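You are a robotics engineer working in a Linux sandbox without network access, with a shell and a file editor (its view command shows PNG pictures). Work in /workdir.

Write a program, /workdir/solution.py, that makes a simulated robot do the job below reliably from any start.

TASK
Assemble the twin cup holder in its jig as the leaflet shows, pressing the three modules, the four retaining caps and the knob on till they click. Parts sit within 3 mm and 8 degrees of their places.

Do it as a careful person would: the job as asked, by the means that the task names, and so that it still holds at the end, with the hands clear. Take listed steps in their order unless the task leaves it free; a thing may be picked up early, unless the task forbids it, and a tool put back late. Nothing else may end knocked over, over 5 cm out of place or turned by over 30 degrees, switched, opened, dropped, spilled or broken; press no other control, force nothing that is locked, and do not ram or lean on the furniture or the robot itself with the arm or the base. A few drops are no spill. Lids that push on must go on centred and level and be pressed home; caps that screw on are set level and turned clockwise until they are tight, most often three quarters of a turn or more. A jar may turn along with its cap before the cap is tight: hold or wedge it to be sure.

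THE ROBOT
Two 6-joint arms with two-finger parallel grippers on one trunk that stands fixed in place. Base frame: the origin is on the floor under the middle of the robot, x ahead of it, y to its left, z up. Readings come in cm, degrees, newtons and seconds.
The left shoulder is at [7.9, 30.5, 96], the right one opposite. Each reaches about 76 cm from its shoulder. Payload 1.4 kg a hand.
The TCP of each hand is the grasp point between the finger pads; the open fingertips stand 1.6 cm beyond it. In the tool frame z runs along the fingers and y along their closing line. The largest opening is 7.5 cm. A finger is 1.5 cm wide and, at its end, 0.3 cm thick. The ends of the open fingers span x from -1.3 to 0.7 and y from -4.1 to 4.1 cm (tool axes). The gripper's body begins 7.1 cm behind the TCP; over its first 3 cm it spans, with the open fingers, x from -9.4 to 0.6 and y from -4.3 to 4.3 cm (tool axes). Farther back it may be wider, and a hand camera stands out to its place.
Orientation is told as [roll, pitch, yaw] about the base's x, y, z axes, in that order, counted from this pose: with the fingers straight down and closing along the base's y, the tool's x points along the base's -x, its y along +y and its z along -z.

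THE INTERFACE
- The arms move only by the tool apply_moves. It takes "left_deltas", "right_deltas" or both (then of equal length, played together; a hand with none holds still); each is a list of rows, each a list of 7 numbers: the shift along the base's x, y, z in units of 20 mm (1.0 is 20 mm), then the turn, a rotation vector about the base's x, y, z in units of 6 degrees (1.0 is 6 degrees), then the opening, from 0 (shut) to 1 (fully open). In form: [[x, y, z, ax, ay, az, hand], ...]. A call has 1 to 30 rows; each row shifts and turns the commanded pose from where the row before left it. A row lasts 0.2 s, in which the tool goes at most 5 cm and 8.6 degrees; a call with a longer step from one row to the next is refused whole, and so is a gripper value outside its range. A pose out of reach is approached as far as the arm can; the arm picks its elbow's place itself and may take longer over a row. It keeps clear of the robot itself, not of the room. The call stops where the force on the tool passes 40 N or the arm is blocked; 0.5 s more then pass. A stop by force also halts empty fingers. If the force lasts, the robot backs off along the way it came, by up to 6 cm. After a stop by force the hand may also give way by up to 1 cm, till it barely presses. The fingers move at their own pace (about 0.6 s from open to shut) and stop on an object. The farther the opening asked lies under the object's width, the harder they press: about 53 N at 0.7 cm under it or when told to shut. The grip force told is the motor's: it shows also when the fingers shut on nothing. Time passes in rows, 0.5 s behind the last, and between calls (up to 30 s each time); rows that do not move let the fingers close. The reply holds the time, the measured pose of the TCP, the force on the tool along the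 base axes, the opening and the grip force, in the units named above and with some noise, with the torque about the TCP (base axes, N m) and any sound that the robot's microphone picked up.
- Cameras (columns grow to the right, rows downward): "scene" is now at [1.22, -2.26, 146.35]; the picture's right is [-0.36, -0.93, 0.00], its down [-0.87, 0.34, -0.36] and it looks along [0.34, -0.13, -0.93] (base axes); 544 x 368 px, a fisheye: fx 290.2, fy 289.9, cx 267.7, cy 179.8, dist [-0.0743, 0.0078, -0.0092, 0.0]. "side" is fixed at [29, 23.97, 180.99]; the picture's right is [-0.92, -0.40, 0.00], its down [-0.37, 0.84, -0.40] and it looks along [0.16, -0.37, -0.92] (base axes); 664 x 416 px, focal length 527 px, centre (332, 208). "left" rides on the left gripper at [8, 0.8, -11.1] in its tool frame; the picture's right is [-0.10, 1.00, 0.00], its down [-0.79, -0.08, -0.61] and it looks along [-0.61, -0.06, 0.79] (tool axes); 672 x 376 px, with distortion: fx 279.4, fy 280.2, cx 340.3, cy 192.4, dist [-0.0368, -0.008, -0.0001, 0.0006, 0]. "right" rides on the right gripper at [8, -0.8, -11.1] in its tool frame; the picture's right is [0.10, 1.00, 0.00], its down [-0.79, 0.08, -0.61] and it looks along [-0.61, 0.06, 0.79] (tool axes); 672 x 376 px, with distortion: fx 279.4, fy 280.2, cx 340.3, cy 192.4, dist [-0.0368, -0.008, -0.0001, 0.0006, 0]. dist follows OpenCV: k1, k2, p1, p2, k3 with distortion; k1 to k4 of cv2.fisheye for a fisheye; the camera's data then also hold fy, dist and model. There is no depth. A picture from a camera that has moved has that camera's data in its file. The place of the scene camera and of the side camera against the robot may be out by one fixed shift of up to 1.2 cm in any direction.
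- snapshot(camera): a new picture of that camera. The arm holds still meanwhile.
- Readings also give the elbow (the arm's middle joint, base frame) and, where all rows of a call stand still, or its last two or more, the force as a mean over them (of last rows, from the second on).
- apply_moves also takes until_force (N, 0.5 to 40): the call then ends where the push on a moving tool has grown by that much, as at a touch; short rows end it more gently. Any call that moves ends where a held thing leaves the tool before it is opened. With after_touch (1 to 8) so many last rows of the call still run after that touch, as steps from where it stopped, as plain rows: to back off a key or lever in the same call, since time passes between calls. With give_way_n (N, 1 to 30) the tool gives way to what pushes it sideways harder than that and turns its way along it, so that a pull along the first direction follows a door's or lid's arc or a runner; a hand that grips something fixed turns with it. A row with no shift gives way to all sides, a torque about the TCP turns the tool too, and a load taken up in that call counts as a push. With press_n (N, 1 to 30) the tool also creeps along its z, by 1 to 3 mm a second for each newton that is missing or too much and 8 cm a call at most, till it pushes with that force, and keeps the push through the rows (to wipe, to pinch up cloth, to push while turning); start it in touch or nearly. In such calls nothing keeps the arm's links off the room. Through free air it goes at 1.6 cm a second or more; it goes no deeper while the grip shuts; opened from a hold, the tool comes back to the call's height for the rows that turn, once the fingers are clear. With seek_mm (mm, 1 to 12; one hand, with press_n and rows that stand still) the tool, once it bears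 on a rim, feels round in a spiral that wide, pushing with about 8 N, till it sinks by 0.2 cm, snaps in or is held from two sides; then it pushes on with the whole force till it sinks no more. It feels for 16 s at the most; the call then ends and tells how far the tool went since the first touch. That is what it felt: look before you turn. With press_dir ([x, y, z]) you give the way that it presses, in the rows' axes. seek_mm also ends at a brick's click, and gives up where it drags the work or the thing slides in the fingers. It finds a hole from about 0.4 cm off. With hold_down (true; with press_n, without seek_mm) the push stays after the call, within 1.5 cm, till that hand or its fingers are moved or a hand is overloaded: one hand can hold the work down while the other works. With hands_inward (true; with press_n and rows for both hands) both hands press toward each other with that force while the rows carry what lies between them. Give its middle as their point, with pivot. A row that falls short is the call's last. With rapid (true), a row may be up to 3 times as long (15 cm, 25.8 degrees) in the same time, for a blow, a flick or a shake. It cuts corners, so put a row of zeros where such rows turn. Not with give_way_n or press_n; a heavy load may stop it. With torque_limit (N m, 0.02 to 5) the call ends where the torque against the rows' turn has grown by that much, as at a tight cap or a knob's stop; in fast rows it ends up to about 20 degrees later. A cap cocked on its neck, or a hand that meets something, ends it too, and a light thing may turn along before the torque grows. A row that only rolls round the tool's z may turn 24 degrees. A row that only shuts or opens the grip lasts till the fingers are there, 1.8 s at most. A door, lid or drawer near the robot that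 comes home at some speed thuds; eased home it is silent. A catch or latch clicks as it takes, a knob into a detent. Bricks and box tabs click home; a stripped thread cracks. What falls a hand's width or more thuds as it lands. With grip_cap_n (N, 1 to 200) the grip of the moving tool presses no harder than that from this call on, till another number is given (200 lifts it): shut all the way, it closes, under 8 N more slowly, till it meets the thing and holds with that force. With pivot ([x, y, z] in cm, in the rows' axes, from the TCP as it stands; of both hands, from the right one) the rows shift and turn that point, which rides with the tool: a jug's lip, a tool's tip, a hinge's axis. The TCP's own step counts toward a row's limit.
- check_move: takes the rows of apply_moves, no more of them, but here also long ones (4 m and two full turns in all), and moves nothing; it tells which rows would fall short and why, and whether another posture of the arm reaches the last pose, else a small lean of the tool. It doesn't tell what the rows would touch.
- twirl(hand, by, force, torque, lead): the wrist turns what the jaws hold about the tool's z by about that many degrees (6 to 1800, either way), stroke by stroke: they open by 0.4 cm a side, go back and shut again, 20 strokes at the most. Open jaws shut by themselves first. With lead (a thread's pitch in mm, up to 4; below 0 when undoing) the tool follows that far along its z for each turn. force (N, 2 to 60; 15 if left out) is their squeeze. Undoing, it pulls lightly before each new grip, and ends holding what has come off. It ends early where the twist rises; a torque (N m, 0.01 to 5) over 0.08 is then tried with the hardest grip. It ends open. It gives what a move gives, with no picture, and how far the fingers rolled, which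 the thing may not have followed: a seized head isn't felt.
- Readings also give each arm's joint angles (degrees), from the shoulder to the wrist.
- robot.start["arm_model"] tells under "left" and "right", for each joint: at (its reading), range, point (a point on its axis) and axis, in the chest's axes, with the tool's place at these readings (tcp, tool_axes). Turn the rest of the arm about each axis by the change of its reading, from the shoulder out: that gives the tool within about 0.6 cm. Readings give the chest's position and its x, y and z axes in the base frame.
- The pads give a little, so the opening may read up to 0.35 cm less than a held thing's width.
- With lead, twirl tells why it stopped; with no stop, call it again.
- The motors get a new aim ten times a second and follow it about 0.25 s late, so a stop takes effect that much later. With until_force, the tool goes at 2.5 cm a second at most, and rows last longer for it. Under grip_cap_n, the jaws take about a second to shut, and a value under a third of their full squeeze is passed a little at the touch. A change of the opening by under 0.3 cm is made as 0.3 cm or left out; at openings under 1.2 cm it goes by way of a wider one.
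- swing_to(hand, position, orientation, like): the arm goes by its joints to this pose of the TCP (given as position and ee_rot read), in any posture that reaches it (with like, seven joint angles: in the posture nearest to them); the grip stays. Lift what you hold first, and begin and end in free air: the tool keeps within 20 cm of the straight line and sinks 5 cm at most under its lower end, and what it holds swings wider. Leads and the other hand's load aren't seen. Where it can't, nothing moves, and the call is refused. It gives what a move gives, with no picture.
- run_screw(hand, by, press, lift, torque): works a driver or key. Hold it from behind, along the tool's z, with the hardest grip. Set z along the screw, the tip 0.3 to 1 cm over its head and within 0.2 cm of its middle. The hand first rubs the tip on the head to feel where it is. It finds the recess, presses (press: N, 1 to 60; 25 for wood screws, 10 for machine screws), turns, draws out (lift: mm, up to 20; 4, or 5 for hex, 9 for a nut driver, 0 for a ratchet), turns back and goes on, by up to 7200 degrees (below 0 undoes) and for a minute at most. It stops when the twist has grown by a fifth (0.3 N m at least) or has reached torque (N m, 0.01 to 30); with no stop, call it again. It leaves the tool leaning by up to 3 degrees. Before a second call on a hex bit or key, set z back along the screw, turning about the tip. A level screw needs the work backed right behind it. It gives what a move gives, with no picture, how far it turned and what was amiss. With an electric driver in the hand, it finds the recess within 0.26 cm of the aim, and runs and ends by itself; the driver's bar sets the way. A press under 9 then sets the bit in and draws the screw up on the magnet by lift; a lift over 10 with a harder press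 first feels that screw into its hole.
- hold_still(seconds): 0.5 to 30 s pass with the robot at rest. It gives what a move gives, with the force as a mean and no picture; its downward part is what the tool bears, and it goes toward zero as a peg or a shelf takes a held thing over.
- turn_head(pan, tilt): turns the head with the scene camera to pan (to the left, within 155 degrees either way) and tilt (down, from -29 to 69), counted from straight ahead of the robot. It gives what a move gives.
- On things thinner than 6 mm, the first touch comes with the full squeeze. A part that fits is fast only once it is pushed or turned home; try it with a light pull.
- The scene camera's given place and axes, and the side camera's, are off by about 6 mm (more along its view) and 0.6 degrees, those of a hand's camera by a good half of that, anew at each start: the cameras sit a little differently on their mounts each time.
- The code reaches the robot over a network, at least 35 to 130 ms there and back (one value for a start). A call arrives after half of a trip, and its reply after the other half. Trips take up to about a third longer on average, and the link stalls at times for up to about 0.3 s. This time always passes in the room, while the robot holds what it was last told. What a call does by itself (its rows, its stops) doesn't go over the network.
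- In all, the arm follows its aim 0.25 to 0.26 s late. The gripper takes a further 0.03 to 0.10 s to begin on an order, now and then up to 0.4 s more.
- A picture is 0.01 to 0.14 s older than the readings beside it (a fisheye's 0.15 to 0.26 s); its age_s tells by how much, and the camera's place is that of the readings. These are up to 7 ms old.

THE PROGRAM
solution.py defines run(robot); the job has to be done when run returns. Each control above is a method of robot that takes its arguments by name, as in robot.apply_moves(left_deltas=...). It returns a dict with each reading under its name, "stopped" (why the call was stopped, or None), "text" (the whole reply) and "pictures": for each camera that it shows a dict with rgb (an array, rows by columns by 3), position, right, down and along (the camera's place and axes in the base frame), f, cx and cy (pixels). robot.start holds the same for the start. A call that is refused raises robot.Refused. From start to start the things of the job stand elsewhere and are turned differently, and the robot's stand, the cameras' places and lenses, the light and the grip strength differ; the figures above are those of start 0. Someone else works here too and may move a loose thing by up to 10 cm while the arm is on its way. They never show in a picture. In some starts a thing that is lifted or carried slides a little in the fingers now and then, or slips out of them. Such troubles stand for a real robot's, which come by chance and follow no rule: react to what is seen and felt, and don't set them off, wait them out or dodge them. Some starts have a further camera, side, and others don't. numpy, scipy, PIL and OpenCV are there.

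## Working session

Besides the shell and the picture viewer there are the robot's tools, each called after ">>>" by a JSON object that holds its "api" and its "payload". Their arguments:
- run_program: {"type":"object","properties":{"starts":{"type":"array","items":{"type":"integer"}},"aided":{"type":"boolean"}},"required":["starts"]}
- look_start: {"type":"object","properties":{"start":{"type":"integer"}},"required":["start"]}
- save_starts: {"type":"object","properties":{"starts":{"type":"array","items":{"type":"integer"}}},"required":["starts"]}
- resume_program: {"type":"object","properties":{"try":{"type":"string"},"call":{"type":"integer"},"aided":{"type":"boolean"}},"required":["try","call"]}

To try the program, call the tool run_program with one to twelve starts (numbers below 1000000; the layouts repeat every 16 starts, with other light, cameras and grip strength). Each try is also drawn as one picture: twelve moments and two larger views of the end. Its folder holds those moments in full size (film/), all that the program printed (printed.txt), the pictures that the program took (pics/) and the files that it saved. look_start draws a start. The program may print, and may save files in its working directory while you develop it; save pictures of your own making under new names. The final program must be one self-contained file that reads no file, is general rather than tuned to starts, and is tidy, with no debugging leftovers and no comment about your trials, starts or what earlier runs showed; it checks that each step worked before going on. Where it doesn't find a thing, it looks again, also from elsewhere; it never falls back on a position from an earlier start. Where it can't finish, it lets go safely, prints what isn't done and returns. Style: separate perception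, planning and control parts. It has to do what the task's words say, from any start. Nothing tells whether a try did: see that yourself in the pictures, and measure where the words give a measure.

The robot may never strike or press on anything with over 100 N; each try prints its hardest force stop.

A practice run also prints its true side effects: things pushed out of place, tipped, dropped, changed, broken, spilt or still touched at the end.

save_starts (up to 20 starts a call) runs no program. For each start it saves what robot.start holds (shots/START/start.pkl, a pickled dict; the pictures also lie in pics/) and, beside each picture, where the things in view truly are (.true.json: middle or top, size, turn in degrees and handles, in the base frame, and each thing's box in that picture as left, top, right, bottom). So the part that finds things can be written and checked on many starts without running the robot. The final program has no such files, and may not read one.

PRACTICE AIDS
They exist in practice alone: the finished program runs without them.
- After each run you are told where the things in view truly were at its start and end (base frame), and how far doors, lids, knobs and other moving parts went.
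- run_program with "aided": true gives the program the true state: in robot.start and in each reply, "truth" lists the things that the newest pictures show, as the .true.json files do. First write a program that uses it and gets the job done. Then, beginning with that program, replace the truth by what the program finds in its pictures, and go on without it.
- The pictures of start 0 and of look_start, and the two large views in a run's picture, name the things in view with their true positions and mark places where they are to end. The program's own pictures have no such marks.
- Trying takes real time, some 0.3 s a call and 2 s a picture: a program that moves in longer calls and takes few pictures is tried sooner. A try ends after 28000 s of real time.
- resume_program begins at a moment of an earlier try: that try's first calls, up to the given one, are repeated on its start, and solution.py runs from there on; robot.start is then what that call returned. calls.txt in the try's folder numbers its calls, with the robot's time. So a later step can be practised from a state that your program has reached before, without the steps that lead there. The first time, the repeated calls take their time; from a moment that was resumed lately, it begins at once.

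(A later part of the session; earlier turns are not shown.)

```bash
cd /workdir/dev; cat src/10_geometry.py src/20_shapes.py src/25_robot.py
```

```text
"""Assembles the twin cup holder in its jig, in the order of the leaflet.

The file has five parts: geometry and models, perception, planning, control, and the job itself.
Lengths are in cm and angles in degrees unless a name says otherwise; poses are 4 x 4 matrices.
"""
import itertools
from dataclasses import dataclass, field

import cv2
import numpy as np
from scipy.spatial.transform import Rotation

# ======================================================================================
# Geometry
# ======================================================================================

DEG = np.pi / 180
X_AXIS, Y_AXIS, Z_AXIS = np.eye(3)
TABLE_Z = 74.0
norm = np.linalg.norm


def pose(rotation=None, position=(0, 0, 0)):
    """Pose (or stack of poses) from rotation and position."""
    rotation = np.eye(3) if rotation is None else np.asarray(rotation)
    position = np.asarray(position, float)
    out = np.zeros(np.broadcast_shapes(rotation.shape[:-2], position.shape[:-1]) + (4, 4))
    out[..., :3, :3], out[..., :3, 3], out[..., 3, 3] = rotation, position, 1
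    return out


def shift(x=0.0, y=0.0, z=0.0):
    return pose(None, (x, y, z))


def inverse(m):
    back = np.swapaxes(m[..., :3, :3], -1, -2)
    return pose(back, -(back @ m[..., :3, 3:])[..., 0])


def carry(m, points):
    """Points moved by a pose, or by each pose of a stack."""
    points = np.asarray(points, float)
    if points.ndim == 1:
        return m[..., :3, :3] @ points + m[..., :3, 3]
    offset = m[:3, 3] if m.ndim == 2 else m[..., None, :3, 3]
    return points @ np.swapaxes(m[..., :3, :3], -1, -2) + offset


def rot(axis, angle):
    """Rotation (or stack of rotations) about the coordinate axis with that index."""
    angle = np.asarray(angle, float) * DEG
    i, j = (axis + 1) % 3, (axis + 2) % 3
    out = np.zeros(angle.shape + (3, 3))
    out[..., axis, axis] = 1
    out[..., i, i] = out[..., j, j] = np.cos(angle)
    out[..., j, i] = np.sin(angle)
    out[..., i, j] = -out[..., j, i]
    return out


def turn(vector):
    return Rotation.from_rotvec(np.asarray(vector, float) * DEG).as_matrix()


def turn_of(rotation):
    return Rotation.from_matrix(rotation).as_rotvec() / DEG


def nudge(m, step):
    """Pose shifted by step[:3] and turned about its origin by step[3:], in the outer axes."""
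    return pose(turn(step[3:]) @ m[:3, :3], m[:3, 3] + step[:3])


def gap(a, b):
    """The step that nudges pose b onto pose a."""
    turned = turn_of(a[..., :3, :3] @ np.swapaxes(b[..., :3, :3], -1, -2))
    return np.concatenate([a[..., :3, 3] - b[..., :3, 3], turned], -1)


def lever(arm):
    """Matrix that gives a body's step at a point from its step at another point, arm before it."""
    out = np.eye(6)
    out[:3, 3:] = np.cross(np.eye(3), arm).T * DEG
    return out


def lifted(m, height):
    return shift(z=height) @ m


def unit(v):
    v = np.asarray(v, float)
    return v / np.maximum(norm(v, axis=-1, keepdims=True), 1e-12)


def heading(m):
    return np.arctan2(m[1, 0], m[0, 0]) / DEG


# ======================================================================================
# Models: shapes
# ======================================================================================

def rectangle(x0, x1, y0, y1):
    return np.array([(x0, y0), (x1, y0), (x1, y1), (x0, y1)], float)


def arc(radius, start, end, centre=(0, 0), step=7.5):
    angles = np.linspace(start, end, int(np.ceil(abs(end - start) / step)) + 1) * DEG
    return np.c_[np.cos(angles), np.sin(angles)] * radius + centre


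def circle(radius, centre=(0, 0), step=7.5):
    return arc(radius, 0, 360, centre, step)[:-1]


def rounded(half_x, half_y, radius):
    corners = [(1, 1), (-1, 1), (-1, -1), (1, -1)]
    return np.vstack([arc(radius, 90 * k, 90 * k + 90, (u * (half_x - radius), v * (half_y - radius)), 15)
                      for k, (u, v) in enumerate(corners)])


class Prism:
    """An outline with holes (all counter-clockwise), drawn out along z from low to high.

    Its lower rim may be bevelled. The frame places it in the shape that it belongs to.
    """

    def __init__(self, outline, low, high, colour, holes=(), frame=None, bevel=0.0, spacing=0.2):
        self.loops = [np.asarray(outline, float)] + [np.asarray(h, float)[::-1] for h in holes]
        self.low, self.high, self.colour, self.bevel, self.spacing = low, high, colour, bevel, spacing
        self.frame = np.eye(4) if frame is None else frame
        self.corner = self.loops[0].min(0) - 1.0
        size = self.loops[0].max(0) + 1.0 - self.corner
        self.cell = max(size.max() / 900, 0.015)
        solid = np.zeros((size[::-1] / self.cell).astype(int) + 1, np.uint8)
        cv2.fillPoly(solid, [np.int32((loop - self.corner) / self.cell * 16) for loop in self.loops], 1, shift=4)
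        outside, inside = (cv2.distanceTransform(m, cv2.DIST_L2, 5) for m in (1 - solid, solid))
        self.field = (outside - inside + solid) * self.cell

    def _flat_distance(self, places):
        cells = (places - self.corner) / self.cell
        inner = np.clip(cells, 0, np.array(self.field.shape[::-1]) - 1)
        index = (inner + 0.5).astype(int)
        return self.field[index[..., 1], index[..., 0]] + norm(cells - inner, axis=-1) * self.cell

    def distance(self, points):
        """Signed distance of points (in the shape's frame) from the prism."""
        local = (points - self.frame[:3, 3]) @ self.frame[:3, :3]
        flat, below = self._flat_distance(local[..., :2]), self.low - local[..., 2]
        found = np.maximum(flat, np.maximum(below, local[..., 2] - self.high))
        return np.maximum(found, (flat + below + self.bevel) * 0.707) if self.bevel else found

    def _rim(self):
        """Points along the outline and the holes, with the direction and the outward normal there."""
        for loop in self.loops:
            sides = np.roll(loop, -1, 0) - loop
            ends = np.cumsum(norm(sides, axis=1))
            places = np.arange(self.spacing / 2, ends[-1], self.spacing)
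            for place, k in zip(places, np.searchsorted(ends, places)):
                along = unit(np.r_[sides[k], 0])
                yield np.r_[loop[k] + sides[k], 0] - along * (ends[k] - place), along, np.cross(along, Z_AXIS)

    def _heights(self):
        low = self.low + self.bevel
        count = max(1, round((self.high - low) / self.spacing))
        return low + (np.arange(count) + 0.5) / count * (self.high - low)

    def _placed(self, rows, vectors):
        rows = np.array(rows, float)
        rows[:, :3 * vectors] = (rows[:, :3 * vectors].reshape(-1, 3) @ self.frame[:3, :3].T).reshape(len(rows), -1)
        rows[:, :3] += self.frame[:3, 3]
        return rows

    def edges(self):
        """Rows of point, tangent, the normals of the two faces that meet there, and 1 if the edge is round."""
        rows = []
        for point, along, out in self._rim():
            under = unit(out - Z_AXIS) if self.bevel else -Z_AXIS
            rows.append(np.r_[point + self.high * Z_AXIS, along, out, Z_AXIS, 0])
            rows.append(np.r_[point + (self.low + self.bevel) * Z_AXIS, along, out, under, 0])
            if self.bevel:
                rows.append(np.r_[point + self.low * Z_AXIS - self.bevel * out, along, under, -Z_AXIS, 0])
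        for loop in self.loops:
            outs = np.cross(unit(np.c_[np.roll(loop, -1, 0) - loop, np.zeros(len(loop))]), Z_AXIS)
            for k, point in enumerate(loop):
                smooth = outs[k] @ outs[k - 1] > 0.8
                rows += [np.r_[point, z, Z_AXIS, outs[k], outs[k - 1], smooth] for z in self._heights()]
        return self._placed(rows, 4)

    def skin(self):
        """Rows of point and normal, spread over the faces."""
        rows = [np.r_[point + z * Z_AXIS, out] for point, _, out in self._rim() for z in self._heights()]
        low, high = self.loops[0].min(0), self.loops[0].max(0)
        lines = [np.linspace(a, b, 2 * max(1, round((b - a) / self.spacing)) + 1)[1::2] for a, b in zip(low, high)]
        grid = np.stack(np.meshgrid(*lines), -1).reshape(-1, 2)
        rows += [[*place, z, 0, 0, up] for place in grid[self._flat_distance(grid) < -0.05]
                 for z, up in ((self.high, 1), (self.low, -1))]
        return self._placed(rows, 2)

    def vertices(self):
        return carry(self.frame, np.vstack([np.c_[self.loops[0], np.full(len(self.loops[0]), z)]
                                            for z in (self.low, self.high)]))


class Shape:
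    """A rigid body made of prisms, with the edges and the coloured skin that a camera can see of it."""

    def __init__(self, *prisms):
        self.prisms = prisms
        self.vertices = np.vstack([p.vertices() for p in prisms])
        self.centre = (self.vertices.min(0) + self.vertices.max(0)) / 2
        self.radius = norm(self.vertices - self.centre, axis=1).max()
        skins = [p.skin() for p in prisms]
        rows, colours = np.vstack(skins), np.repeat([p.colour for p in prisms], [len(s) for s in skins])
        outer = self.distance(rows[:, :3] + 0.04 * rows[:, 3:]) > 0.02
        self.skin, self.skin_normals, self.colours = rows[outer, :3], rows[outer, 3:], colours[outer]
        self._sample()

    def _sample(self):
        rows = np.vstack([p.edges() for p in self.prisms])
        # Edges that lie within the body or in a flat part of its skin don't show.
        first, second = rows[:, 6:9], rows[:, 9:12]
        probes = [rows[:, :3] + 0.06 * unit(v) for v in (first + second, first - second, second - first)]
        buried = np.array([self.distance(p) < 0 for p in probes])
        sharp = (first * second).sum(1) < 0.5
        rows = rows[~buried[0] & ((buried[1] == buried[2]) | ~sharp)]
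        self.points, self.tangents = rows[:, :3], rows[:, 3:6]
        self.normals, self.round = rows[:, 6:12].reshape(-1, 2, 3), rows[:, 12] > 0

    def distance(self, points):
        return np.min([p.distance(points) for p in self.prisms], axis=0)

    def hides(self, points, eye):
        """Which of the points the body hides from the eye (all in the shape's frame)."""
        rays = unit(eye - points)
        middle = ((self.centre - points) * rays).sum(1)
        chord = self.radius ** 2 - (norm(self.centre - points, axis=1) ** 2 - middle ** 2)
        near = np.flatnonzero((chord > 0) & (middle > -self.radius))
        hidden = np.zeros(len(points), bool)
        travelled = np.maximum(middle[near] - np.sqrt(chord[near]), 0.08)
        end = middle[near] + np.sqrt(chord[near])
        for _ in range(40):
            if not len(near):
                break
            free = self.distance(points[near] + rays[near] * travelled[:, None])
            hidden[near] = free < -0.02
            travelled = travelled + np.maximum(free, 0.06)
            going = ~hidden[near] & (travelled < end)
            near, travelled, end = near[going], travelled[going], end[going]
        return hidden

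    def seen_edges(self, eye):
        """Indices of the edge points that show from the eye."""
        facing = (self.normals * unit(eye - self.points)[:, None]).sum(2) > 0
        index = np.flatnonzero(np.where(self.round, facing[:, 0] != facing[:, 1], facing.any(1)))
        return index[~self.hides(self.points[index], eye)]


class Stencil(Shape):
    """A body that is matched in pictures by the upper rims of its first prism alone."""

    def _sample(self):
        rows = self.prisms[0].edges()
        rows = rows[rows[:, 11] > 0.9]
        self.points, self.tangents = rows[:, :3], rows[:, 3:6]

    def seen_edges(self, eye):
        return np.arange(len(self.points))


# ======================================================================================
# Models: the robot
# ======================================================================================
# Joints are counted alike for both arms: azimuth, shoulder, elbow, wrist pitch, wrist side, roll.

HANDS = ("left", "right")
SIDE = {"left": 1, "right": -1}
BASE = {hand: np.array([6.0, 30.0 * side, 96.0]) for hand, side in SIDE.items()}
SHOULDER_OUT, UPPER_ARM, FOREARM, WRIST, HAND, TCP_OUT = 2.0, 26.4, 25.22, 7.4, 16.64, 4.39
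ELBOW_STRAIGHT = 13.79
JOINT_LOW = np.array([-148, -88, ELBOW_STRAIGHT, -88, -88, -118.0])
JOINT_HIGH = np.array([148, 118, 175, 88, 88, 118.0])
STIFFNESS = np.array([80, 80, 80, 10, 10, 10.0]) * DEG      # N m per degree
FINGERS_DOWN = np.diag([-1.0, 1.0, -1.0])
MAX_OPENING = 7.5
TIP = np.array([0.05, 0.0, 1.6])                            # middle of the fingertips, in the tool frame
PAD = np.array([0.05, 0.0, 1.2])                            # where the fingertips pinch a part


def links(hand, q):
    """Shoulder, elbow, pitch joint and wrist centre, the frame of the wrist link, and the tool's pose."""
    azimuth, shoulder, elbow, pitch, side, roll = np.moveaxis(np.asarray(q, float), -1, 0)
    plane = rot(2, azimuth)
    p1 = BASE[hand] + plane[..., 0] * SHOULDER_OUT
    p2 = p1 + (plane @ rot(1, shoulder))[..., 2] * UPPER_ARM
    p3 = p2 + (plane @ rot(1, shoulder + elbow - ELBOW_STRAIGHT))[..., 2] * FOREARM
    wrist = plane @ rot(1, shoulder + elbow + pitch - 180)
    p4 = p3 - wrist[..., 2] * WRIST
    palm = wrist @ rot(0, side) @ rot(2, roll)
    return (p1, p2, p3, p4), wrist, pose(palm @ FINGERS_DOWN, p4 + palm @ np.array([-TCP_OUT, 0, -HAND]))


def forward(hand, q):
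    return links(hand, q)[2]


def backward(hand, tool, least_bend=None):
    """Joint angles for a tool pose or a stack of them.

    Out of reach they are NaN or, if the elbow's least bend is given, those that come nearest.
    """
    palm = tool[..., :3, :3] @ FINGERS_DOWN
    centre = tool[..., :3, 3] - palm @ np.array([-TCP_OUT, 0, -HAND]) - BASE[hand]
    azimuth = np.arctan2(centre[..., 1], centre[..., 0]) / DEG
    rest = rot(2, -azimuth) @ palm
    side = np.arcsin(np.clip(-rest[..., 1, 2], -1, 1))
    lean = np.arctan2(rest[..., 0, 2], rest[..., 2, 2])
    roll = np.arctan2(rest[..., 1, 0], rest[..., 1, 1])
    out = np.hypot(centre[..., 0], centre[..., 1]) - SHOULDER_OUT + WRIST * np.sin(lean)
    up = centre[..., 2] + WRIST * np.cos(lean)
    with np.errstate(invalid="ignore"):
        bend = np.arccos((out ** 2 + up ** 2 - UPPER_ARM ** 2 - FOREARM ** 2) / (2 * UPPER_ARM * FOREARM))
    if least_bend is not None:
        bend = np.fmax(bend, least_bend * DEG)
    shoulder = np.arctan2(out, up) - np.arctan2(FOREARM * np.sin(bend), UPPER_ARM + FOREARM * np.cos(bend))
    elbow = bend + ELBOW_STRAIGHT * DEG
    return np.stack([azimuth * DEG, shoulder, elbow, lean + np.pi - shoulder - elbow, side, roll], -1) / DEG


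def joint_axes(hand, q):
    """A point on each joint's axis and its direction, the wrist link's frame, and the tool's pose."""
    (p1, p2, p3, p4), wrist, tool = links(hand, q)
    across = wrist[..., 1]
    axes = np.stack([Z_AXIS + 0 * across, across, across, across, wrist[..., 0], -tool[..., :3, 2]], -2)
    return np.stack([BASE[hand] + 0 * p1, p1, p2, p3, p4, p4], -2), axes, wrist, tool


def torques_for(hand, q, force, point):
    """Joint torques (N m) with which the arm puts that force on a point."""
    points, axes, _, _ = joint_axes(hand, q)
    return (np.cross(point - points, force) * axes).sum(-1) / 100


def weight_torques(hand, q):
    """Rough torques (N m) of the arm's own weight about its joints."""
    points, axes, wrist, tool = joint_axes(hand, q)
    p1, p2, p3, p4 = (points[..., k, :] for k in range(1, 5))
    masses = ((1.47, (p1 + p2) / 2), (0.98, (p2 + p3) / 2), (0.47, p3 - 5.5 * wrist[..., 2]), (0.4, p4),
              (0.6, carry(tool, [-3.4, 0, -8.6])))
    total = np.zeros(np.shape(q))
    for last, (mass, centre) in enumerate(masses, 2):
        moment = np.cross(centre[..., None, :] - points, -9.81 * mass * Z_AXIS)
        total[..., :last] += (moment * axes).sum(-1)[..., :last] / 100
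    return total


def camera_mount(hand):
    """Nominal pose of the hand's camera in the tool frame."""
    angles = [90 + 7.08 * SIDE[hand], -37.56, 4.32 * SIDE[hand]]
    return pose(Rotation.from_euler("zyx", angles, degrees=True).as_matrix(), (8.0, 0.8 * SIDE[hand], -11.1))


def attitude(yaw, lean=0.0, sideways=0.0):
    """Tool axes with the fingers down, turned by yaw and leaning away from the hand's camera."""
    return rot(2, yaw) @ rot(1, -np.asarray(lean, float)) @ rot(0, sideways) @ FINGERS_DOWN


# Outlines of one finger in the tool frame, with the jaws shut: the outer edge of the face toward
# the camera, and the far edge of the gripping face.
FINGER_FRONT = np.array([(0.62, y, z) for y, z in ((0.31, 1.2), (0.49, 0.2), (0.65, -0.8), (0.96, -1.8),
                                                   (1.4, -2.8), (1.81, -3.8), (2.23, -4.8), (2.54, -5.8))])
FINGER_BACK = np.array([(-0.71, 0, 1.19), (-1.24, 0, 0.59), (-1.75, 0, 0.01), (-2.65, 0.07, -0.93),
                        (-3.41, 0.12, -1.78), (-4.05, 0.16, -2.49)])
FINGER_POINT = np.vstack([FINGER_FRONT[:3], FINGER_BACK[:4], [(x, y, 1.6) for x in (0.6, -0.5) for y in (0, 0.27)],
                          [(0.6, 0, -0.7)]])
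FINGER_ROOT = np.vstack([FINGER_FRONT[2:], FINGER_BACK[3:],
                         [(0.6, 0, -0.7), (-5.6, 0.2, -3.0), (-5.6, 1.5, -7.0), (0.6, 0.2, -7.0), (0.6, 2.6, -6.7)]])


def finger_cloud():
    """Points on one shut finger, from its tip to the gripper's body."""
    sections = [(1.6, -0.5, 0.3), (1.2, -0.75, 0.32), (0.7, -1.2, 0.4), (0.1, -1.75, 0.5), (-0.7, -2.6, 0.65),
                (-1.6, -3.8, 0.9), (-2.5, -5.2, 1.3), (-3.4, -7.7, 1.65)]
    points = []
    for z, back, thick in sections:
        points += [(0.62, 0, z), (back, 0, z)]
        points += [(x, thick, z) for x in np.linspace(0.62, back, 3 if z > -1 else 4)]
    return np.array(points)


FINGER_CLOUD = finger_cloud()
BODY_CLOUD = np.array([*itertools.product((-9.4, -6.0, -2.7, 0.6), (-4.3, -1.5, 1.5, 4.3), (-7.1,)),
                       *itertools.product((-9.4, 0.6), (-4.3, 4.3), (-10.0,)),
                       *itertools.product((-9.4,), (-2.0, 0.0, 2.0), (-3.6,)),
                       *((x, y, z) for x, z in ((7.2, -11.5), (8.8, -10.5), (10.0, -12.1)) for y in (-1.9, 0, 1.9)),
                       (4.0, 0.0, -11.0)])
WRIST_CLOUD = np.array([*itertools.product((-4.0, 10.0), (-3.0, 3.0), (-3.5, 3.5)), (0, -5, 7.4), (0, 5, 7.4)])


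def on_both_fingers(points, opening):
    """The points of one shut finger, on either finger at that opening."""
    opened = points + np.multiply.outer(opening, Y_AXIS)[..., None, :] / 2
    return np.stack([opened, opened * (1, -1, 1)], -3)


def finger_points(tools, openings):
    """Points on both fingers, for a tool pose and its opening or for stacks of them."""
    points = on_both_fingers(FINGER_CLOUD, openings)
    return carry(tools, points.reshape(*points.shape[:-3], 2 * len(FINGER_CLOUD), 3))
```

```bash
cd /workdir/dev; cat src/30_parts.py
```

```text
# ======================================================================================
# Models: the cup holder
# ======================================================================================
# The housing's frame lies in the middle of its top face: x to the right, y to the back, z up.
# A part's frame lies in the middle of its underside, as it stands when fitted.

HOUSING_TOP = TABLE_Z + 6.0
WELL_X, WELL_RADIUS, WELL_DEPTH, POCKET_DEPTH = 5.7, 3.7, 5.0, 2.05
POSTS = [(x, y) for y in (4.4, -4.4) for x in (-10.0, 10.0)]
POCKET_ANGLES = {-1: (90, 180, 270), 1: (0, 90, 270)}
# The jig is fixed to the bench. This job's stretch of it ends at the next station, the leaflet and the wall.
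WALL_X = 36.5
BENCH = [(-56, -20), (WALL_X, -20), (WALL_X, 33), (25, 33), (25, 28), (-23, 28), (-23, 33), (-37, 33), (-37, 10), (-56, 10)]
UPRIGHT_PROFILE = pose(rot(0, 90))      # lets a prism's outline stand in the x-z plane


def well_outline(side):
    half = [(3.673, 0.447), (4.055, 0.447), (4.055, 0.933), (5.445, 0.933)]
    pocket = np.array([(x, -y) for x, y in half] + half[::-1])
    pieces = []
    for angle in (0, 90, 180, 270):
        flat = rot(2, angle)[:2, :2]
        pieces.append(pocket @ flat.T if angle in POCKET_ANGLES[side] else flat[:, :1].T * WELL_RADIUS)
        pieces.append(arc(WELL_RADIUS, angle + 12, angle + 78))
    return np.vstack(pieces) + (side * WELL_X, 0)


def housing_shape():
    outline = rounded(11.6, 5.9, 1.2)
    holes = [well_outline(-1), well_outline(1), rectangle(-0.735, 0.735, -1.035, 1.035),
             rectangle(-0.93, 0.93, 3.07, 4.93), rectangle(-1.24, 1.24, -5.04, -2.96)]
    wells = [circle(WELL_RADIUS, (x, 0)) for x in (-WELL_X, WELL_X)]
    floor = TABLE_Z - HOUSING_TOP
    prisms = [Prism(outline, -POCKET_DEPTH, 0, "grey", holes, spacing=0.25),
              Prism(outline, -WELL_DEPTH, -POCKET_DEPTH, "grey", wells),
              Prism(outline, floor, -WELL_DEPTH, "grey"),
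              Prism(rectangle(-12.4, 12.4, -6.7, 6.7), floor, floor + 0.4, "grey")]
    for place in POSTS:
        prisms += [Prism(circle(0.68, place), 0, 0.8, "grey"), Prism(circle(0.3, place), 0.8, 2.5, "grey")]
    for x, angle in itertools.product((-WELL_X, WELL_X), (45, 135, 225, 315)):
        prisms.append(Prism(rectangle(4.42, 4.67, -0.35, 0.35), 0, 0.4, "grey", frame=pose(rot(2, angle), (x, 0, 0))))
    return Stencil(*prisms)


def mat_shape():
    half_moon = arc(2.46, -78, 78)
    return Shape(Prism(circle(3.55), 0, 0.9, "blue", [half_moon, -half_moon], bevel=0.2))


def finger_shape():
    body = [(-0.65, 0), (0.65, 0), (0.65, 2.05), (0.15, 2.05), (0.15, 2.86), (-0.65, 2.86)]
    return Shape(Prism(body, -0.9, 0.9, "orange", frame=UPRIGHT_PROFILE),
                 Prism(circle(0.92, (0.75, 1.03), 30), -0.39, 0.39, "dark", frame=UPRIGHT_PROFILE))


def dimmer_shape():
    return Shape(Prism(rectangle(-0.9, 0.9, -0.9, 0.9), 0, 2.86, "green", bevel=0.1),
                 Prism(circle(0.29), 2.86, 4.55, "plain"))


def lamp_shape():
    return Shape(Prism(rectangle(-0.7, 0.7, -1.0, 1.0), 0, 2.86, "yellow", bevel=0.1),
                 Prism(rectangle(-0.71, 0.71, -0.27, 0.27), 2.1, 2.58, "plain"))


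def charger_shape():
    return Shape(Prism(rectangle(-1.2, 1.2, -1.0, 1.0), 0, 3.99, "dark", bevel=0.1),
                 Prism(rectangle(-1.16, 1.16, -0.96, 0.96), 3.95, 4.0, "blue", [rectangle(-0.95, 0.95, -0.75, 0.75)]))


def ring_shape():
    return Shape(Prism(circle(4.35), 0, 0.8, "plain", [circle(3.75)], bevel=0.1))


def bezel_shape():
    holes = [circle(3.83, (x, 0)) for x in (-WELL_X, WELL_X)] + [circle(0.37, place) for place in POSTS]
    holes += [circle(0.45, (0, 4)), rectangle(-1.32, 1.32, -5.12, -2.88)]
    return Shape(Prism(rounded(11.6, 5.9, 1.2), 0, 0.8, "dark", holes, spacing=0.25))


def cap_shape():
    return Shape(Prism(circle(0.79), 0, 1.2, "plain", bevel=0.1, spacing=0.15))


def knob_shape():
    return Shape(Prism(circle(1.04), 0, 1.5, "plain", bevel=0.1, spacing=0.15))


@dataclass
class Grip:
    """A way to pinch a part: the closing direction, the width, the point between the pads, and its drawback.

    Flat parts are pinched as low as the table allows, whatever the height of that point.
    """
    axis: np.ndarray
    width: float
    point: tuple
    cost: float = 0.0


@dataclass(eq=False)
class Kind:
    """A kind of part: its shape, its places in the housing, how it can lie and where it can be gripped."""
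    name: str
    shape: Shape
    places: list
    folds: int          # its symmetry about z; 0 if it is round
    downs: list         # the directions in its frame that point down when it lies stably, upright first
    grips: list
    entry: float        # how far above its place it first meets the housing
    spare: float = 0.0  # how far above its place it may be let go
    clicks: bool = False

    def __post_init__(self):
        self.colour, self.height = self.shape.prisms[0].colour, self.shape.vertices[:, 2].max()
        self.flat, self.module = self.height < 1, bool(self.clicks and self.folds)
        self.symmetries = pose(rot(2, np.arange(0, 360, 360 / (self.folds or 24))))
        self.rests = []
        for down in self.downs:
            axis = np.cross(down, -Z_AXIS)
            lying = turn(90 * axis if axis.any() else 180 * X_AXIS * (down[2] > 0))
            middle = lying @ self.shape.centre
            self.rests.append(pose(lying, (-middle[0], -middle[1], TABLE_Z - (self.shape.vertices @ lying[2]).min())))

    def lying(self, rest, yaw, place):
        """Its pose on the table in one of its rests, with its middle over a place."""
        return pose(rot(2, yaw), (place[0], place[1], 0)) @ self.rests[rest]

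    def yaws(self, rest, step):
        """The unlike turns that it can have in one of its rests."""
        if not self.downs[rest][2]:
            return np.arange(0, 360, step)
        return np.arange(0, 360 / self.folds, step) if self.folds else np.zeros(1)


def kinds_of_parts():
    """The kinds of parts by name, in the order of the leaflet."""
    x, y, z = np.eye(3)
    pockets = [pose(rot(2, angle), (side * WELL_X, 0, -POCKET_DEPTH)) @ pose(rot(2, 180), (4.75, 0, 0))
               for side, angles in POCKET_ANGLES.items() for angle in angles]

    def rim(angles, radius, width, cost, centre=(0, 0, 0)):
        return [Grip(rot(2, angle) @ x, width, rot(2, angle) @ x * radius + centre, cost) for angle in angles]

    def askew(grip, axis, angles):
        """The grip with its closing line turned; friction keeps the part from turning into line."""
        return [Grip(rot(axis, angle) @ grip.axis, grip.width + abs(angle) / (33 if axis == 2 else 120), grip.point,
                     grip.cost + abs(angle) / 6) for angle in angles]

    def tall(axis, width, heights):
        return [Grip(axis, width, (0, 0, height), cost) for height, cost in zip(heights, (0.6, 0.3, 0, 0.3))]

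    webs = [Grip(x, 3.74, (0, 0, 0))] + askew(Grip(y, 0.78, (0, -5.51, 0), 3.0), 0, (0, 5, 10, 15, 20))
    for u in (-1, 1):
        webs += askew(Grip(x, 2.07, (10.565 * u, 0, 0), 3.5), 2, (0, -10, 10, -20, 20))
        for v in (-1, 1):
            webs += askew(Grip(y, 2.07, (WELL_X * u, 4.865 * v, 0), 3.0), 0, (0, -6 * v, -12 * v))

    kinds = [
        Kind("mat", mat_shape(), [shift(s * WELL_X, 0, -WELL_DEPTH) for s in (-1, 1)], 2, [-z],
             [Grip(x, 1.04, (0, 0, 0)), *rim((-50, -25, 0, 25, 50), 3.0, 1.1, 0.5)], WELL_DEPTH, 1.5),
        Kind("grip finger", finger_shape(), pockets, 1, [-z, -x, y, -y, z],
             [Grip(y, 1.8, (-0.2, 0, 2.6), 0.6), Grip(y, 1.8, (-0.1, 0, 2.2), 0.2), Grip(y, 1.8, (0, 0, 1.75)),
              Grip(y, 1.8, (0, 0, 1.0), 0.3), Grip(x, 0.8, (-0.25, 0, 2.6), 0.8), Grip(x, 0.8, (-0.25, 0, 2.8), 1.3)],
             POCKET_DEPTH, 1.0),
        Kind("dimmer", dimmer_shape(), [shift(0, 4, -POCKET_DEPTH)], 4, [-z, x],
             tall(x, 1.8, (2.6, 2.25, 1.75, 0.9)), POCKET_DEPTH, 1.0, True),
        Kind("lamp", lamp_shape(), [shift(0, 0, -POCKET_DEPTH)], 2, [-z, x, y, z],
             tall(x, 1.4, (2.6, 2.25, 1.75, 0.9)) + tall(y, 2.0, (2.6, 2.25, 1.75, 0.9)), POCKET_DEPTH, 1.0, True),
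        Kind("charger", charger_shape(), [shift(0, -4, -POCKET_DEPTH)], 2, [-z, y, x, z],
             tall(x, 2.4, (3.5, 2.9, 2.0, 0.9)) + tall(y, 2.0, (3.5, 2.9, 2.0, 0.9)), POCKET_DEPTH, 1.0, True),
        Kind("ring", ring_shape(), [shift(s * WELL_X) for s in (-1, 1)], 0, [-z], rim([0], 4.05, 0.6, 0.0), 0.4),
        Kind("bezel", bezel_shape(), [shift(z=0.8)], 1, [-z], webs, 1.7),
        Kind("cap", cap_shape(), [shift(*place, 1.6) for place in POSTS], 0, [-z, z, x],
             [Grip(x, 1.6, (0, 0, 0.75)), Grip(x, 1.6, (0, 0, 0.95), 0.5)], 0.9, 0.0, True),
        Kind("knob", knob_shape(), [shift(0, 4, 1.7)], 0, [-z, z, x],
             [Grip(x, 2.1, (0, 0, 0.85)), Grip(x, 2.1, (0, 0, 1.2), 0.5)], 0.8, 0.0, True)]
    return {kind.name: kind for kind in kinds}


HOUSING = housing_shape()
KINDS = kinds_of_parts()
```

```bash
cd /workdir/dev; cat src/40_edges.py src/45_search.py
```

```text
# ======================================================================================
# Perception: pictures and edge fitting
# ======================================================================================

class Picture:
    """One camera picture with its lens model and the camera's pose in the base frame."""

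    def __init__(self, data, where=None):
        self.rgb = np.ascontiguousarray(data["rgb"])
        self.size = np.array(self.rgb.shape[1::-1])
        self.focal = np.array([data["f"], data.get("fy", data["f"])])
        self.middle = np.array([data["cx"], data["cy"]])
        self.lens, self.dist = data.get("model"), data.get("dist")
        told = pose(np.array([data["right"], data["down"], data["along"]]).T, data["position"])
        self.pose = told if where is None else where
        self.tone = self.rgb.astype(np.float32)
        self.covered = np.zeros(self.rgb.shape[:2], np.uint8)

    def _distort(self, flat):
        x, y = flat[..., 0], flat[..., 1]
        r2 = x * x + y * y
        if self.lens == "fisheye":
            r = np.sqrt(r2) + 1e-9
            t = np.arctan(r)
            return flat * (t * (1 + sum(k * t ** (2 * i + 2) for i, k in enumerate(self.dist))) / r)[..., None]
        if self.lens == "radial":
            k1, k2, p1, p2, k3 = self.dist
            q = np.minimum(r2, 3.5)
            scale = 1 + q * (k1 + q * (k2 + q * k3))
            return np.stack([x * scale + 2 * p1 * x * y + p2 * (r2 + 2 * x * x),
                             y * scale + p1 * (r2 + 2 * y * y) + 2 * p2 * x * y], -1)
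        return flat

    def project(self, points):
        local = (points - self.pose[:3, 3]) @ self.pose[:3, :3]
        return self._distort(local[..., :2] / np.maximum(local[..., 2:], 1e-2)) * self.focal + self.middle

    def rays(self, pixels):
        """Directions in the base frame along which the pixels look."""
        wanted = (np.asarray(pixels, float) - self.middle) / self.focal
        flat = wanted.copy()
        for _ in range(30):
            flat += wanted - self._distort(flat)
        return unit(np.concatenate([flat, np.ones_like(flat[..., :1])], -1) @ self.pose[:3, :3].T)

    def at_height(self, pixels, height):
        rays, eye = self.rays(pixels), self.pose[:3, 3]
        return eye + rays * (height - eye[2]) / np.minimum(rays[..., 2:], -1e-3)

    def shows(self, pixels, border=3):
        """Which pixels lie in the picture and off the robot's own hand."""
        inside = ((pixels > border) & (pixels < self.size - 1 - border)).all(-1)
        index = np.clip(pixels + 0.5, 0, self.size - 1).astype(int)
        return inside & (self.covered[index[..., 1], index[..., 0]] == 0)

    def sample(self, image, pixels, method=cv2.INTER_LINEAR):
        grid = pixels.astype(np.float32).reshape(len(pixels), -1, 2)
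        values = cv2.remap(image, grid[..., 0], grid[..., 1], method, borderMode=cv2.BORDER_REPLICATE)
        return values.reshape(pixels.shape[:-1] + image.shape[2:])

    def normals(self, points, tangents):
        """Pixels of edge points, and the unit normals of the edges in the picture."""
        pixels = self.project(points)
        along = unit(self.project(points + 0.01 * tangents) - pixels)
        return pixels, along[..., ::-1] * (1, -1)

    def slopes(self, points, normals):
        """Pixels that each point moves along its normal for each cm along the base axes."""
        pixels = self.project(points)
        return np.stack([((self.project(points + 0.01 * axis) - pixels) * normals).sum(1) / 0.01
                         for axis in np.eye(3)], 1)

    def cover_hand(self, tool, opening):
        """Marks the pixels that the camera's own gripper hides."""
        body = np.array(list(itertools.product((0.8, -9.0), (-4.5, 4.5), (-6.7, -10.0))))
        for corners in (*on_both_fingers(FINGER_POINT, opening), *on_both_fingers(FINGER_ROOT, opening), body):
            outline = cv2.convexHull(np.int32(np.clip(self.project(carry(tool, corners)), -2000, 2000)))
            cv2.fillConvexPoly(self.covered, outline, 1)
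        self.covered = cv2.dilate(self.covered, np.ones((5, 5), np.uint8))

    def shadow_of(self, bodies):
        """The pixels that the (shape, pose) pairs fill, holes and all."""
        filled = np.zeros_like(self.covered)
        for shape, where in bodies:
            for prism in shape.prisms:
                corners = carry(where, prism.vertices())
                ahead = corners[(corners - self.pose[:3, 3]) @ self.pose[:3, 2] > 1]
                if len(ahead):
                    cv2.fillConvexPoly(filled, cv2.convexHull(np.int32(np.clip(self.project(ahead), -2000, 2000))), 1)
        return filled > 0

    def edge_strength(self, pixels, normals, reach):
        """Offsets along the normals, how fast tone and colour change there, and the brightness there."""
        offsets = np.arange(-reach - 1, reach + 1.01, 0.5)
        line = pixels[:, None] + offsets[:, None] * normals[:, None]
        along = (normals[:, ::-1] * (1, -1))[:, None]
        profile = sum(self.sample(self.tone, line + k * along, cv2.INTER_CUBIC) for k in (-1, 0, 1)) / 3
        slope = (profile[:, 4:] - profile[:, :-4]) / 2
        grey = slope.mean(2)
        change = np.sqrt(grey ** 2 + 2 * ((slope - grey[..., None]) ** 2).mean(2))
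        return offsets[2:-2], change, profile[:, 2:-2].mean(2) + 25

    def find_edges(self, pixels, normals, reach):
        """For each point the offset of the likeliest edge along its normal, and that edge's strength."""
        offsets, change, level = self.edge_strength(pixels, normals, reach)
        peaks = np.zeros_like(change)
        inner = change[:, 1:-1]
        peaks[:, 1:-1] = inner / level[:, 1:-1] * ((inner > change[:, :-2]) & (inner >= change[:, 2:]))
        best = (np.sqrt(peaks) * np.exp(-(offsets / reach) ** 2)).argmax(1).clip(1, len(offsets) - 2)
        row = np.arange(len(pixels))
        before, peak, after = (change[row, best + k] for k in (-1, 0, 1))
        fine = 0.25 * (before - after) / np.minimum(before - 2 * peak + after, -1e-9)
        return offsets[best] + np.clip(fine, -0.5, 0.5), peaks[row, best]


@dataclass
class Fit:
    pose: np.ndarray
    support: float = 0.0        # share of the edges in view that the picture bears out
    count: int = 0              # edge points in view
    information: np.ndarray = None


EDGE_FLOOR = 0.018


def edges_in_view(picture, shape, where, others=()):
    """Indices of the shape's edge points that neither it nor the other (shape, pose) pairs hide."""
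    eye = picture.pose[:3, 3]
    index = shape.seen_edges(carry(inverse(where), eye))
    index = index[picture.shows(picture.project(carry(where, shape.points[index])))]
    for other, there in others:
        into = inverse(there)
        index = index[~other.hides(carry(into @ where, shape.points[index]), carry(into, eye))]
    return index


def spread(shifts, turns, axes=None):
    """Information matrix of a pose known to these deviations, along the given axes."""
    root = np.diag(1 / np.r_[np.broadcast_to(shifts, 3), np.broadcast_to(turns, 3)])
    if axes is not None:
        root = root @ np.kron(np.eye(2), axes.T)
    return root.T @ root


def robust_step(slopes, offsets, trust, reach, prior, strayed):
    """The step that best explains the offsets that agree with each other, and its information matrix."""
    step = np.zeros(6)
    for width in (1.0, 0.5, 0.3, 0.2, 0.2):
        weights = trust / (1 + ((offsets - slopes @ step) / (width * reach)) ** 2)
        information = slopes.T @ (slopes * weights[:, None])
        step = np.linalg.solve(information + prior, slopes.T @ (weights * offsets) - prior @ strayed)
    return step, information


def fit_edges(picture, shape, start, prior, others=(), reaches=(6, 4, 3, 2, 2), expected=None):
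    """Pose at which the shape's edges best match the picture; prior holds it to the expected pose."""
    expected = start if expected is None else expected
    now, index = start, ()
    for count, reach in enumerate(reaches):
        if count in (0, 2):
            index = edges_in_view(picture, shape, now, others)
        if len(index) < 8:
            return Fit(start)
        points = carry(now, shape.points[index])
        pixels, normals = picture.normals(points, shape.tangents[index] @ now[:3, :3].T)
        offsets, strength = picture.find_edges(pixels, normals, reach)
        by_point = picture.slopes(points, normals)
        slopes = np.c_[by_point, np.cross(points - now[:3, 3], by_point) * DEG]
        trust = np.clip(strength / EDGE_FLOOR - 0.6, 0, 2) / 2 / (0.5 + 0.1 * reach) ** 2
        step, information = robust_step(slopes, offsets, trust, reach, prior, gap(now, expected))
        now = nudge(now, step)
    borne_out = (np.abs(offsets - slopes @ step) < 0.7) & (strength > EDGE_FLOOR)
    return Fit(now, borne_out.mean(), len(index), information)


# ======================================================================================
# Perception: searching for outlines
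# ======================================================================================

class PlanView:
    """A picture as seen from straight above on a level plane, and the edges in it."""

    def __init__(self, picture, low, high, height, cell):
        self.low, self.cell = np.asarray(low, float), cell
        xs, ys = (np.arange(a, b, cell) for a, b in zip(low, high))
        self.points = np.stack(np.broadcast_arrays(xs[None], ys[:, None], height), -1)
        self.pixels = picture.project(self.points)
        self.valid = picture.shows(self.pixels, 1).astype(np.float32)
        self.grey = picture.sample(picture.tone, self.pixels).mean(2)

    def edge_field(self, blur, full=0.04):
        """Each cell's edge as a vector at twice its angle, of length one at full contrast."""
        tone = cv2.GaussianBlur(np.log(self.grey + 25), (0, 0), blur)
        across, down = (cv2.Sobel(tone, -1, *order) * (blur / 8) for order in ((1, 0), (0, 1)))
        square = across ** 2 + down ** 2
        scale = self.valid / (square + full ** 2)
        return (across ** 2 - down ** 2) * scale, 2 * across * down * scale

    def match(self, field, points, tangents):
        """How well the edges bear out an outline whose origin lies at each cell, from -1 to 1."""
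        half = int(np.abs(points[:, :2]).max() / self.cell) + 2
        cells = np.rint(points[:, :2] / self.cell).astype(int) + half
        angle = 2 * np.arctan2(tangents[:, 0], -tangents[:, 1])
        sums = []
        for image, weights in zip((*field, self.valid), (np.cos(angle), np.sin(angle), 1.0)):
            kernel = np.zeros((2 * half + 1,) * 2, np.float32)
            np.add.at(kernel, (cells[:, 1], cells[:, 0]), weights)
            sums.append(cv2.filter2D(image, -1, kernel, borderType=cv2.BORDER_CONSTANT))
        return (sums[0] + sums[1]) / np.maximum(sums[2], 0.6 * len(points))

    def peaks(self, score, floor, apart, most):
        """The cells of the highest separate peaks."""
        size = 2 * int(apart / self.cell) + 1
        rows, columns = np.nonzero((score == cv2.dilate(score, np.ones((size, size), np.uint8))) & (score > floor))
        order = np.argsort(-score[rows, columns])[:most]
        return list(zip(rows[order], columns[order]))


def search_outline(picture, shape, low, high, levels, yaws, cell, most=3):
    """The likeliest level poses of a shape, by the rims of its top face, with that face at one of the levels."""
    top = shape.prisms[0].high
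    rim = (np.abs(shape.points[:, 2] - top) < 1e-3)
    found = []
    for level in levels:
        view = PlanView(picture, low, high, level, cell)
        field = view.edge_field(1.3)
        for yaw in yaws:
            turned = rot(2, yaw)
            score = view.match(field, shape.points[rim] @ turned.T, shape.tangents[rim] @ turned.T)
            found += [(score[k], pose(turned, view.points[k] - top * Z_AXIS)) for k in view.peaks(score, 0, 3, 1)]
    found.sort(key=lambda item: -item[0])
    return found[:most]


def fit_housing(picture, expected, doubt, hiders=()):
    """The housing's pose in a picture whose camera is known to about doubt (cm, at the housing)."""
    prior = spread(2 * doubt + 0.2, 3 * doubt + 0.5)
    best = fit_edges(picture, HOUSING, expected, prior, hiders) if doubt < 0.6 else Fit(expected)
    if best.support < 0.6:
        reach = 14 + 2 * doubt
        levels = expected[2, 3] + np.array([0, -0.8, 0.8]) * doubt
        yaws = heading(expected) + np.linspace(-3, 3, 5) * min(doubt, 3)
        for _, start in search_outline(picture, HOUSING, expected[:2, 3] - reach, expected[:2, 3] + reach,
                                       levels, yaws, 0.25):
            fit = fit_edges(picture, HOUSING, start, prior, hiders, (10, 8, 6, 4, 3, 2, 2))
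            if norm(gap(fit.pose, expected)[:3]) < 2 + 4 * doubt:
                best = max(best, fit, key=lambda f: f.support)
    return best


def fit_camera_mount(picture, mount, opening):
    """The camera's pose in the tool frame, from the outlines of the dark fingers against what lies behind."""
    pieces = [(a + (b - a) * t, unit(b - a), outward) for line, outward in ((FINGER_FRONT, 1), (FINGER_BACK, -1))
              for a, b in zip(line, line[1:]) for t in (0.125, 0.375, 0.625, 0.875)]
    points, tangents, outward = (np.array(column) for column in zip(*pieces))
    points = on_both_fingers(points, opening).reshape(-1, 3)
    tangents, outward = on_both_fingers(tangents, 0).reshape(-1, 3), np.r_[outward, -outward]
    prior, now, grey = spread(0.3, 0.25), mount, picture.tone.mean(2)
    for reach in (16, 10, 6, 3, 2, 2):
        picture.pose = now
        pixels, normals = picture.normals(points, tangents)
        normals *= np.sign(((picture.project(points + 0.01 * outward[:, None] * Y_AXIS) - pixels) * normals)
                           .sum(1, keepdims=True))
        offsets = np.arange(-reach - 1, reach + 1.01, 0.25)
        profile = picture.sample(grey, pixels[:, None] + offsets[:, None] * normals[:, None], cv2.INTER_CUBIC)
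        rise, offsets = profile[:, 8:] - profile[:, :-8], offsets[4:-4]
        best = (rise * np.exp(-0.5 * (offsets / reach) ** 2)).argmax(1)
        by_point = -picture.slopes(points, normals)
        slopes = np.c_[by_point, np.cross(points - now[:3, 3], by_point) * DEG]
        trust = (rise.max(1) > 12) / 0.5 ** 2
        step, information = robust_step(slopes, offsets[best], trust, reach, prior, gap(now, mount))
        now = nudge(now, step)
    return Fit(now, np.mean((np.abs(offsets[best] - slopes @ step) < 0.7) & (trust > 0)), len(points), information)
```

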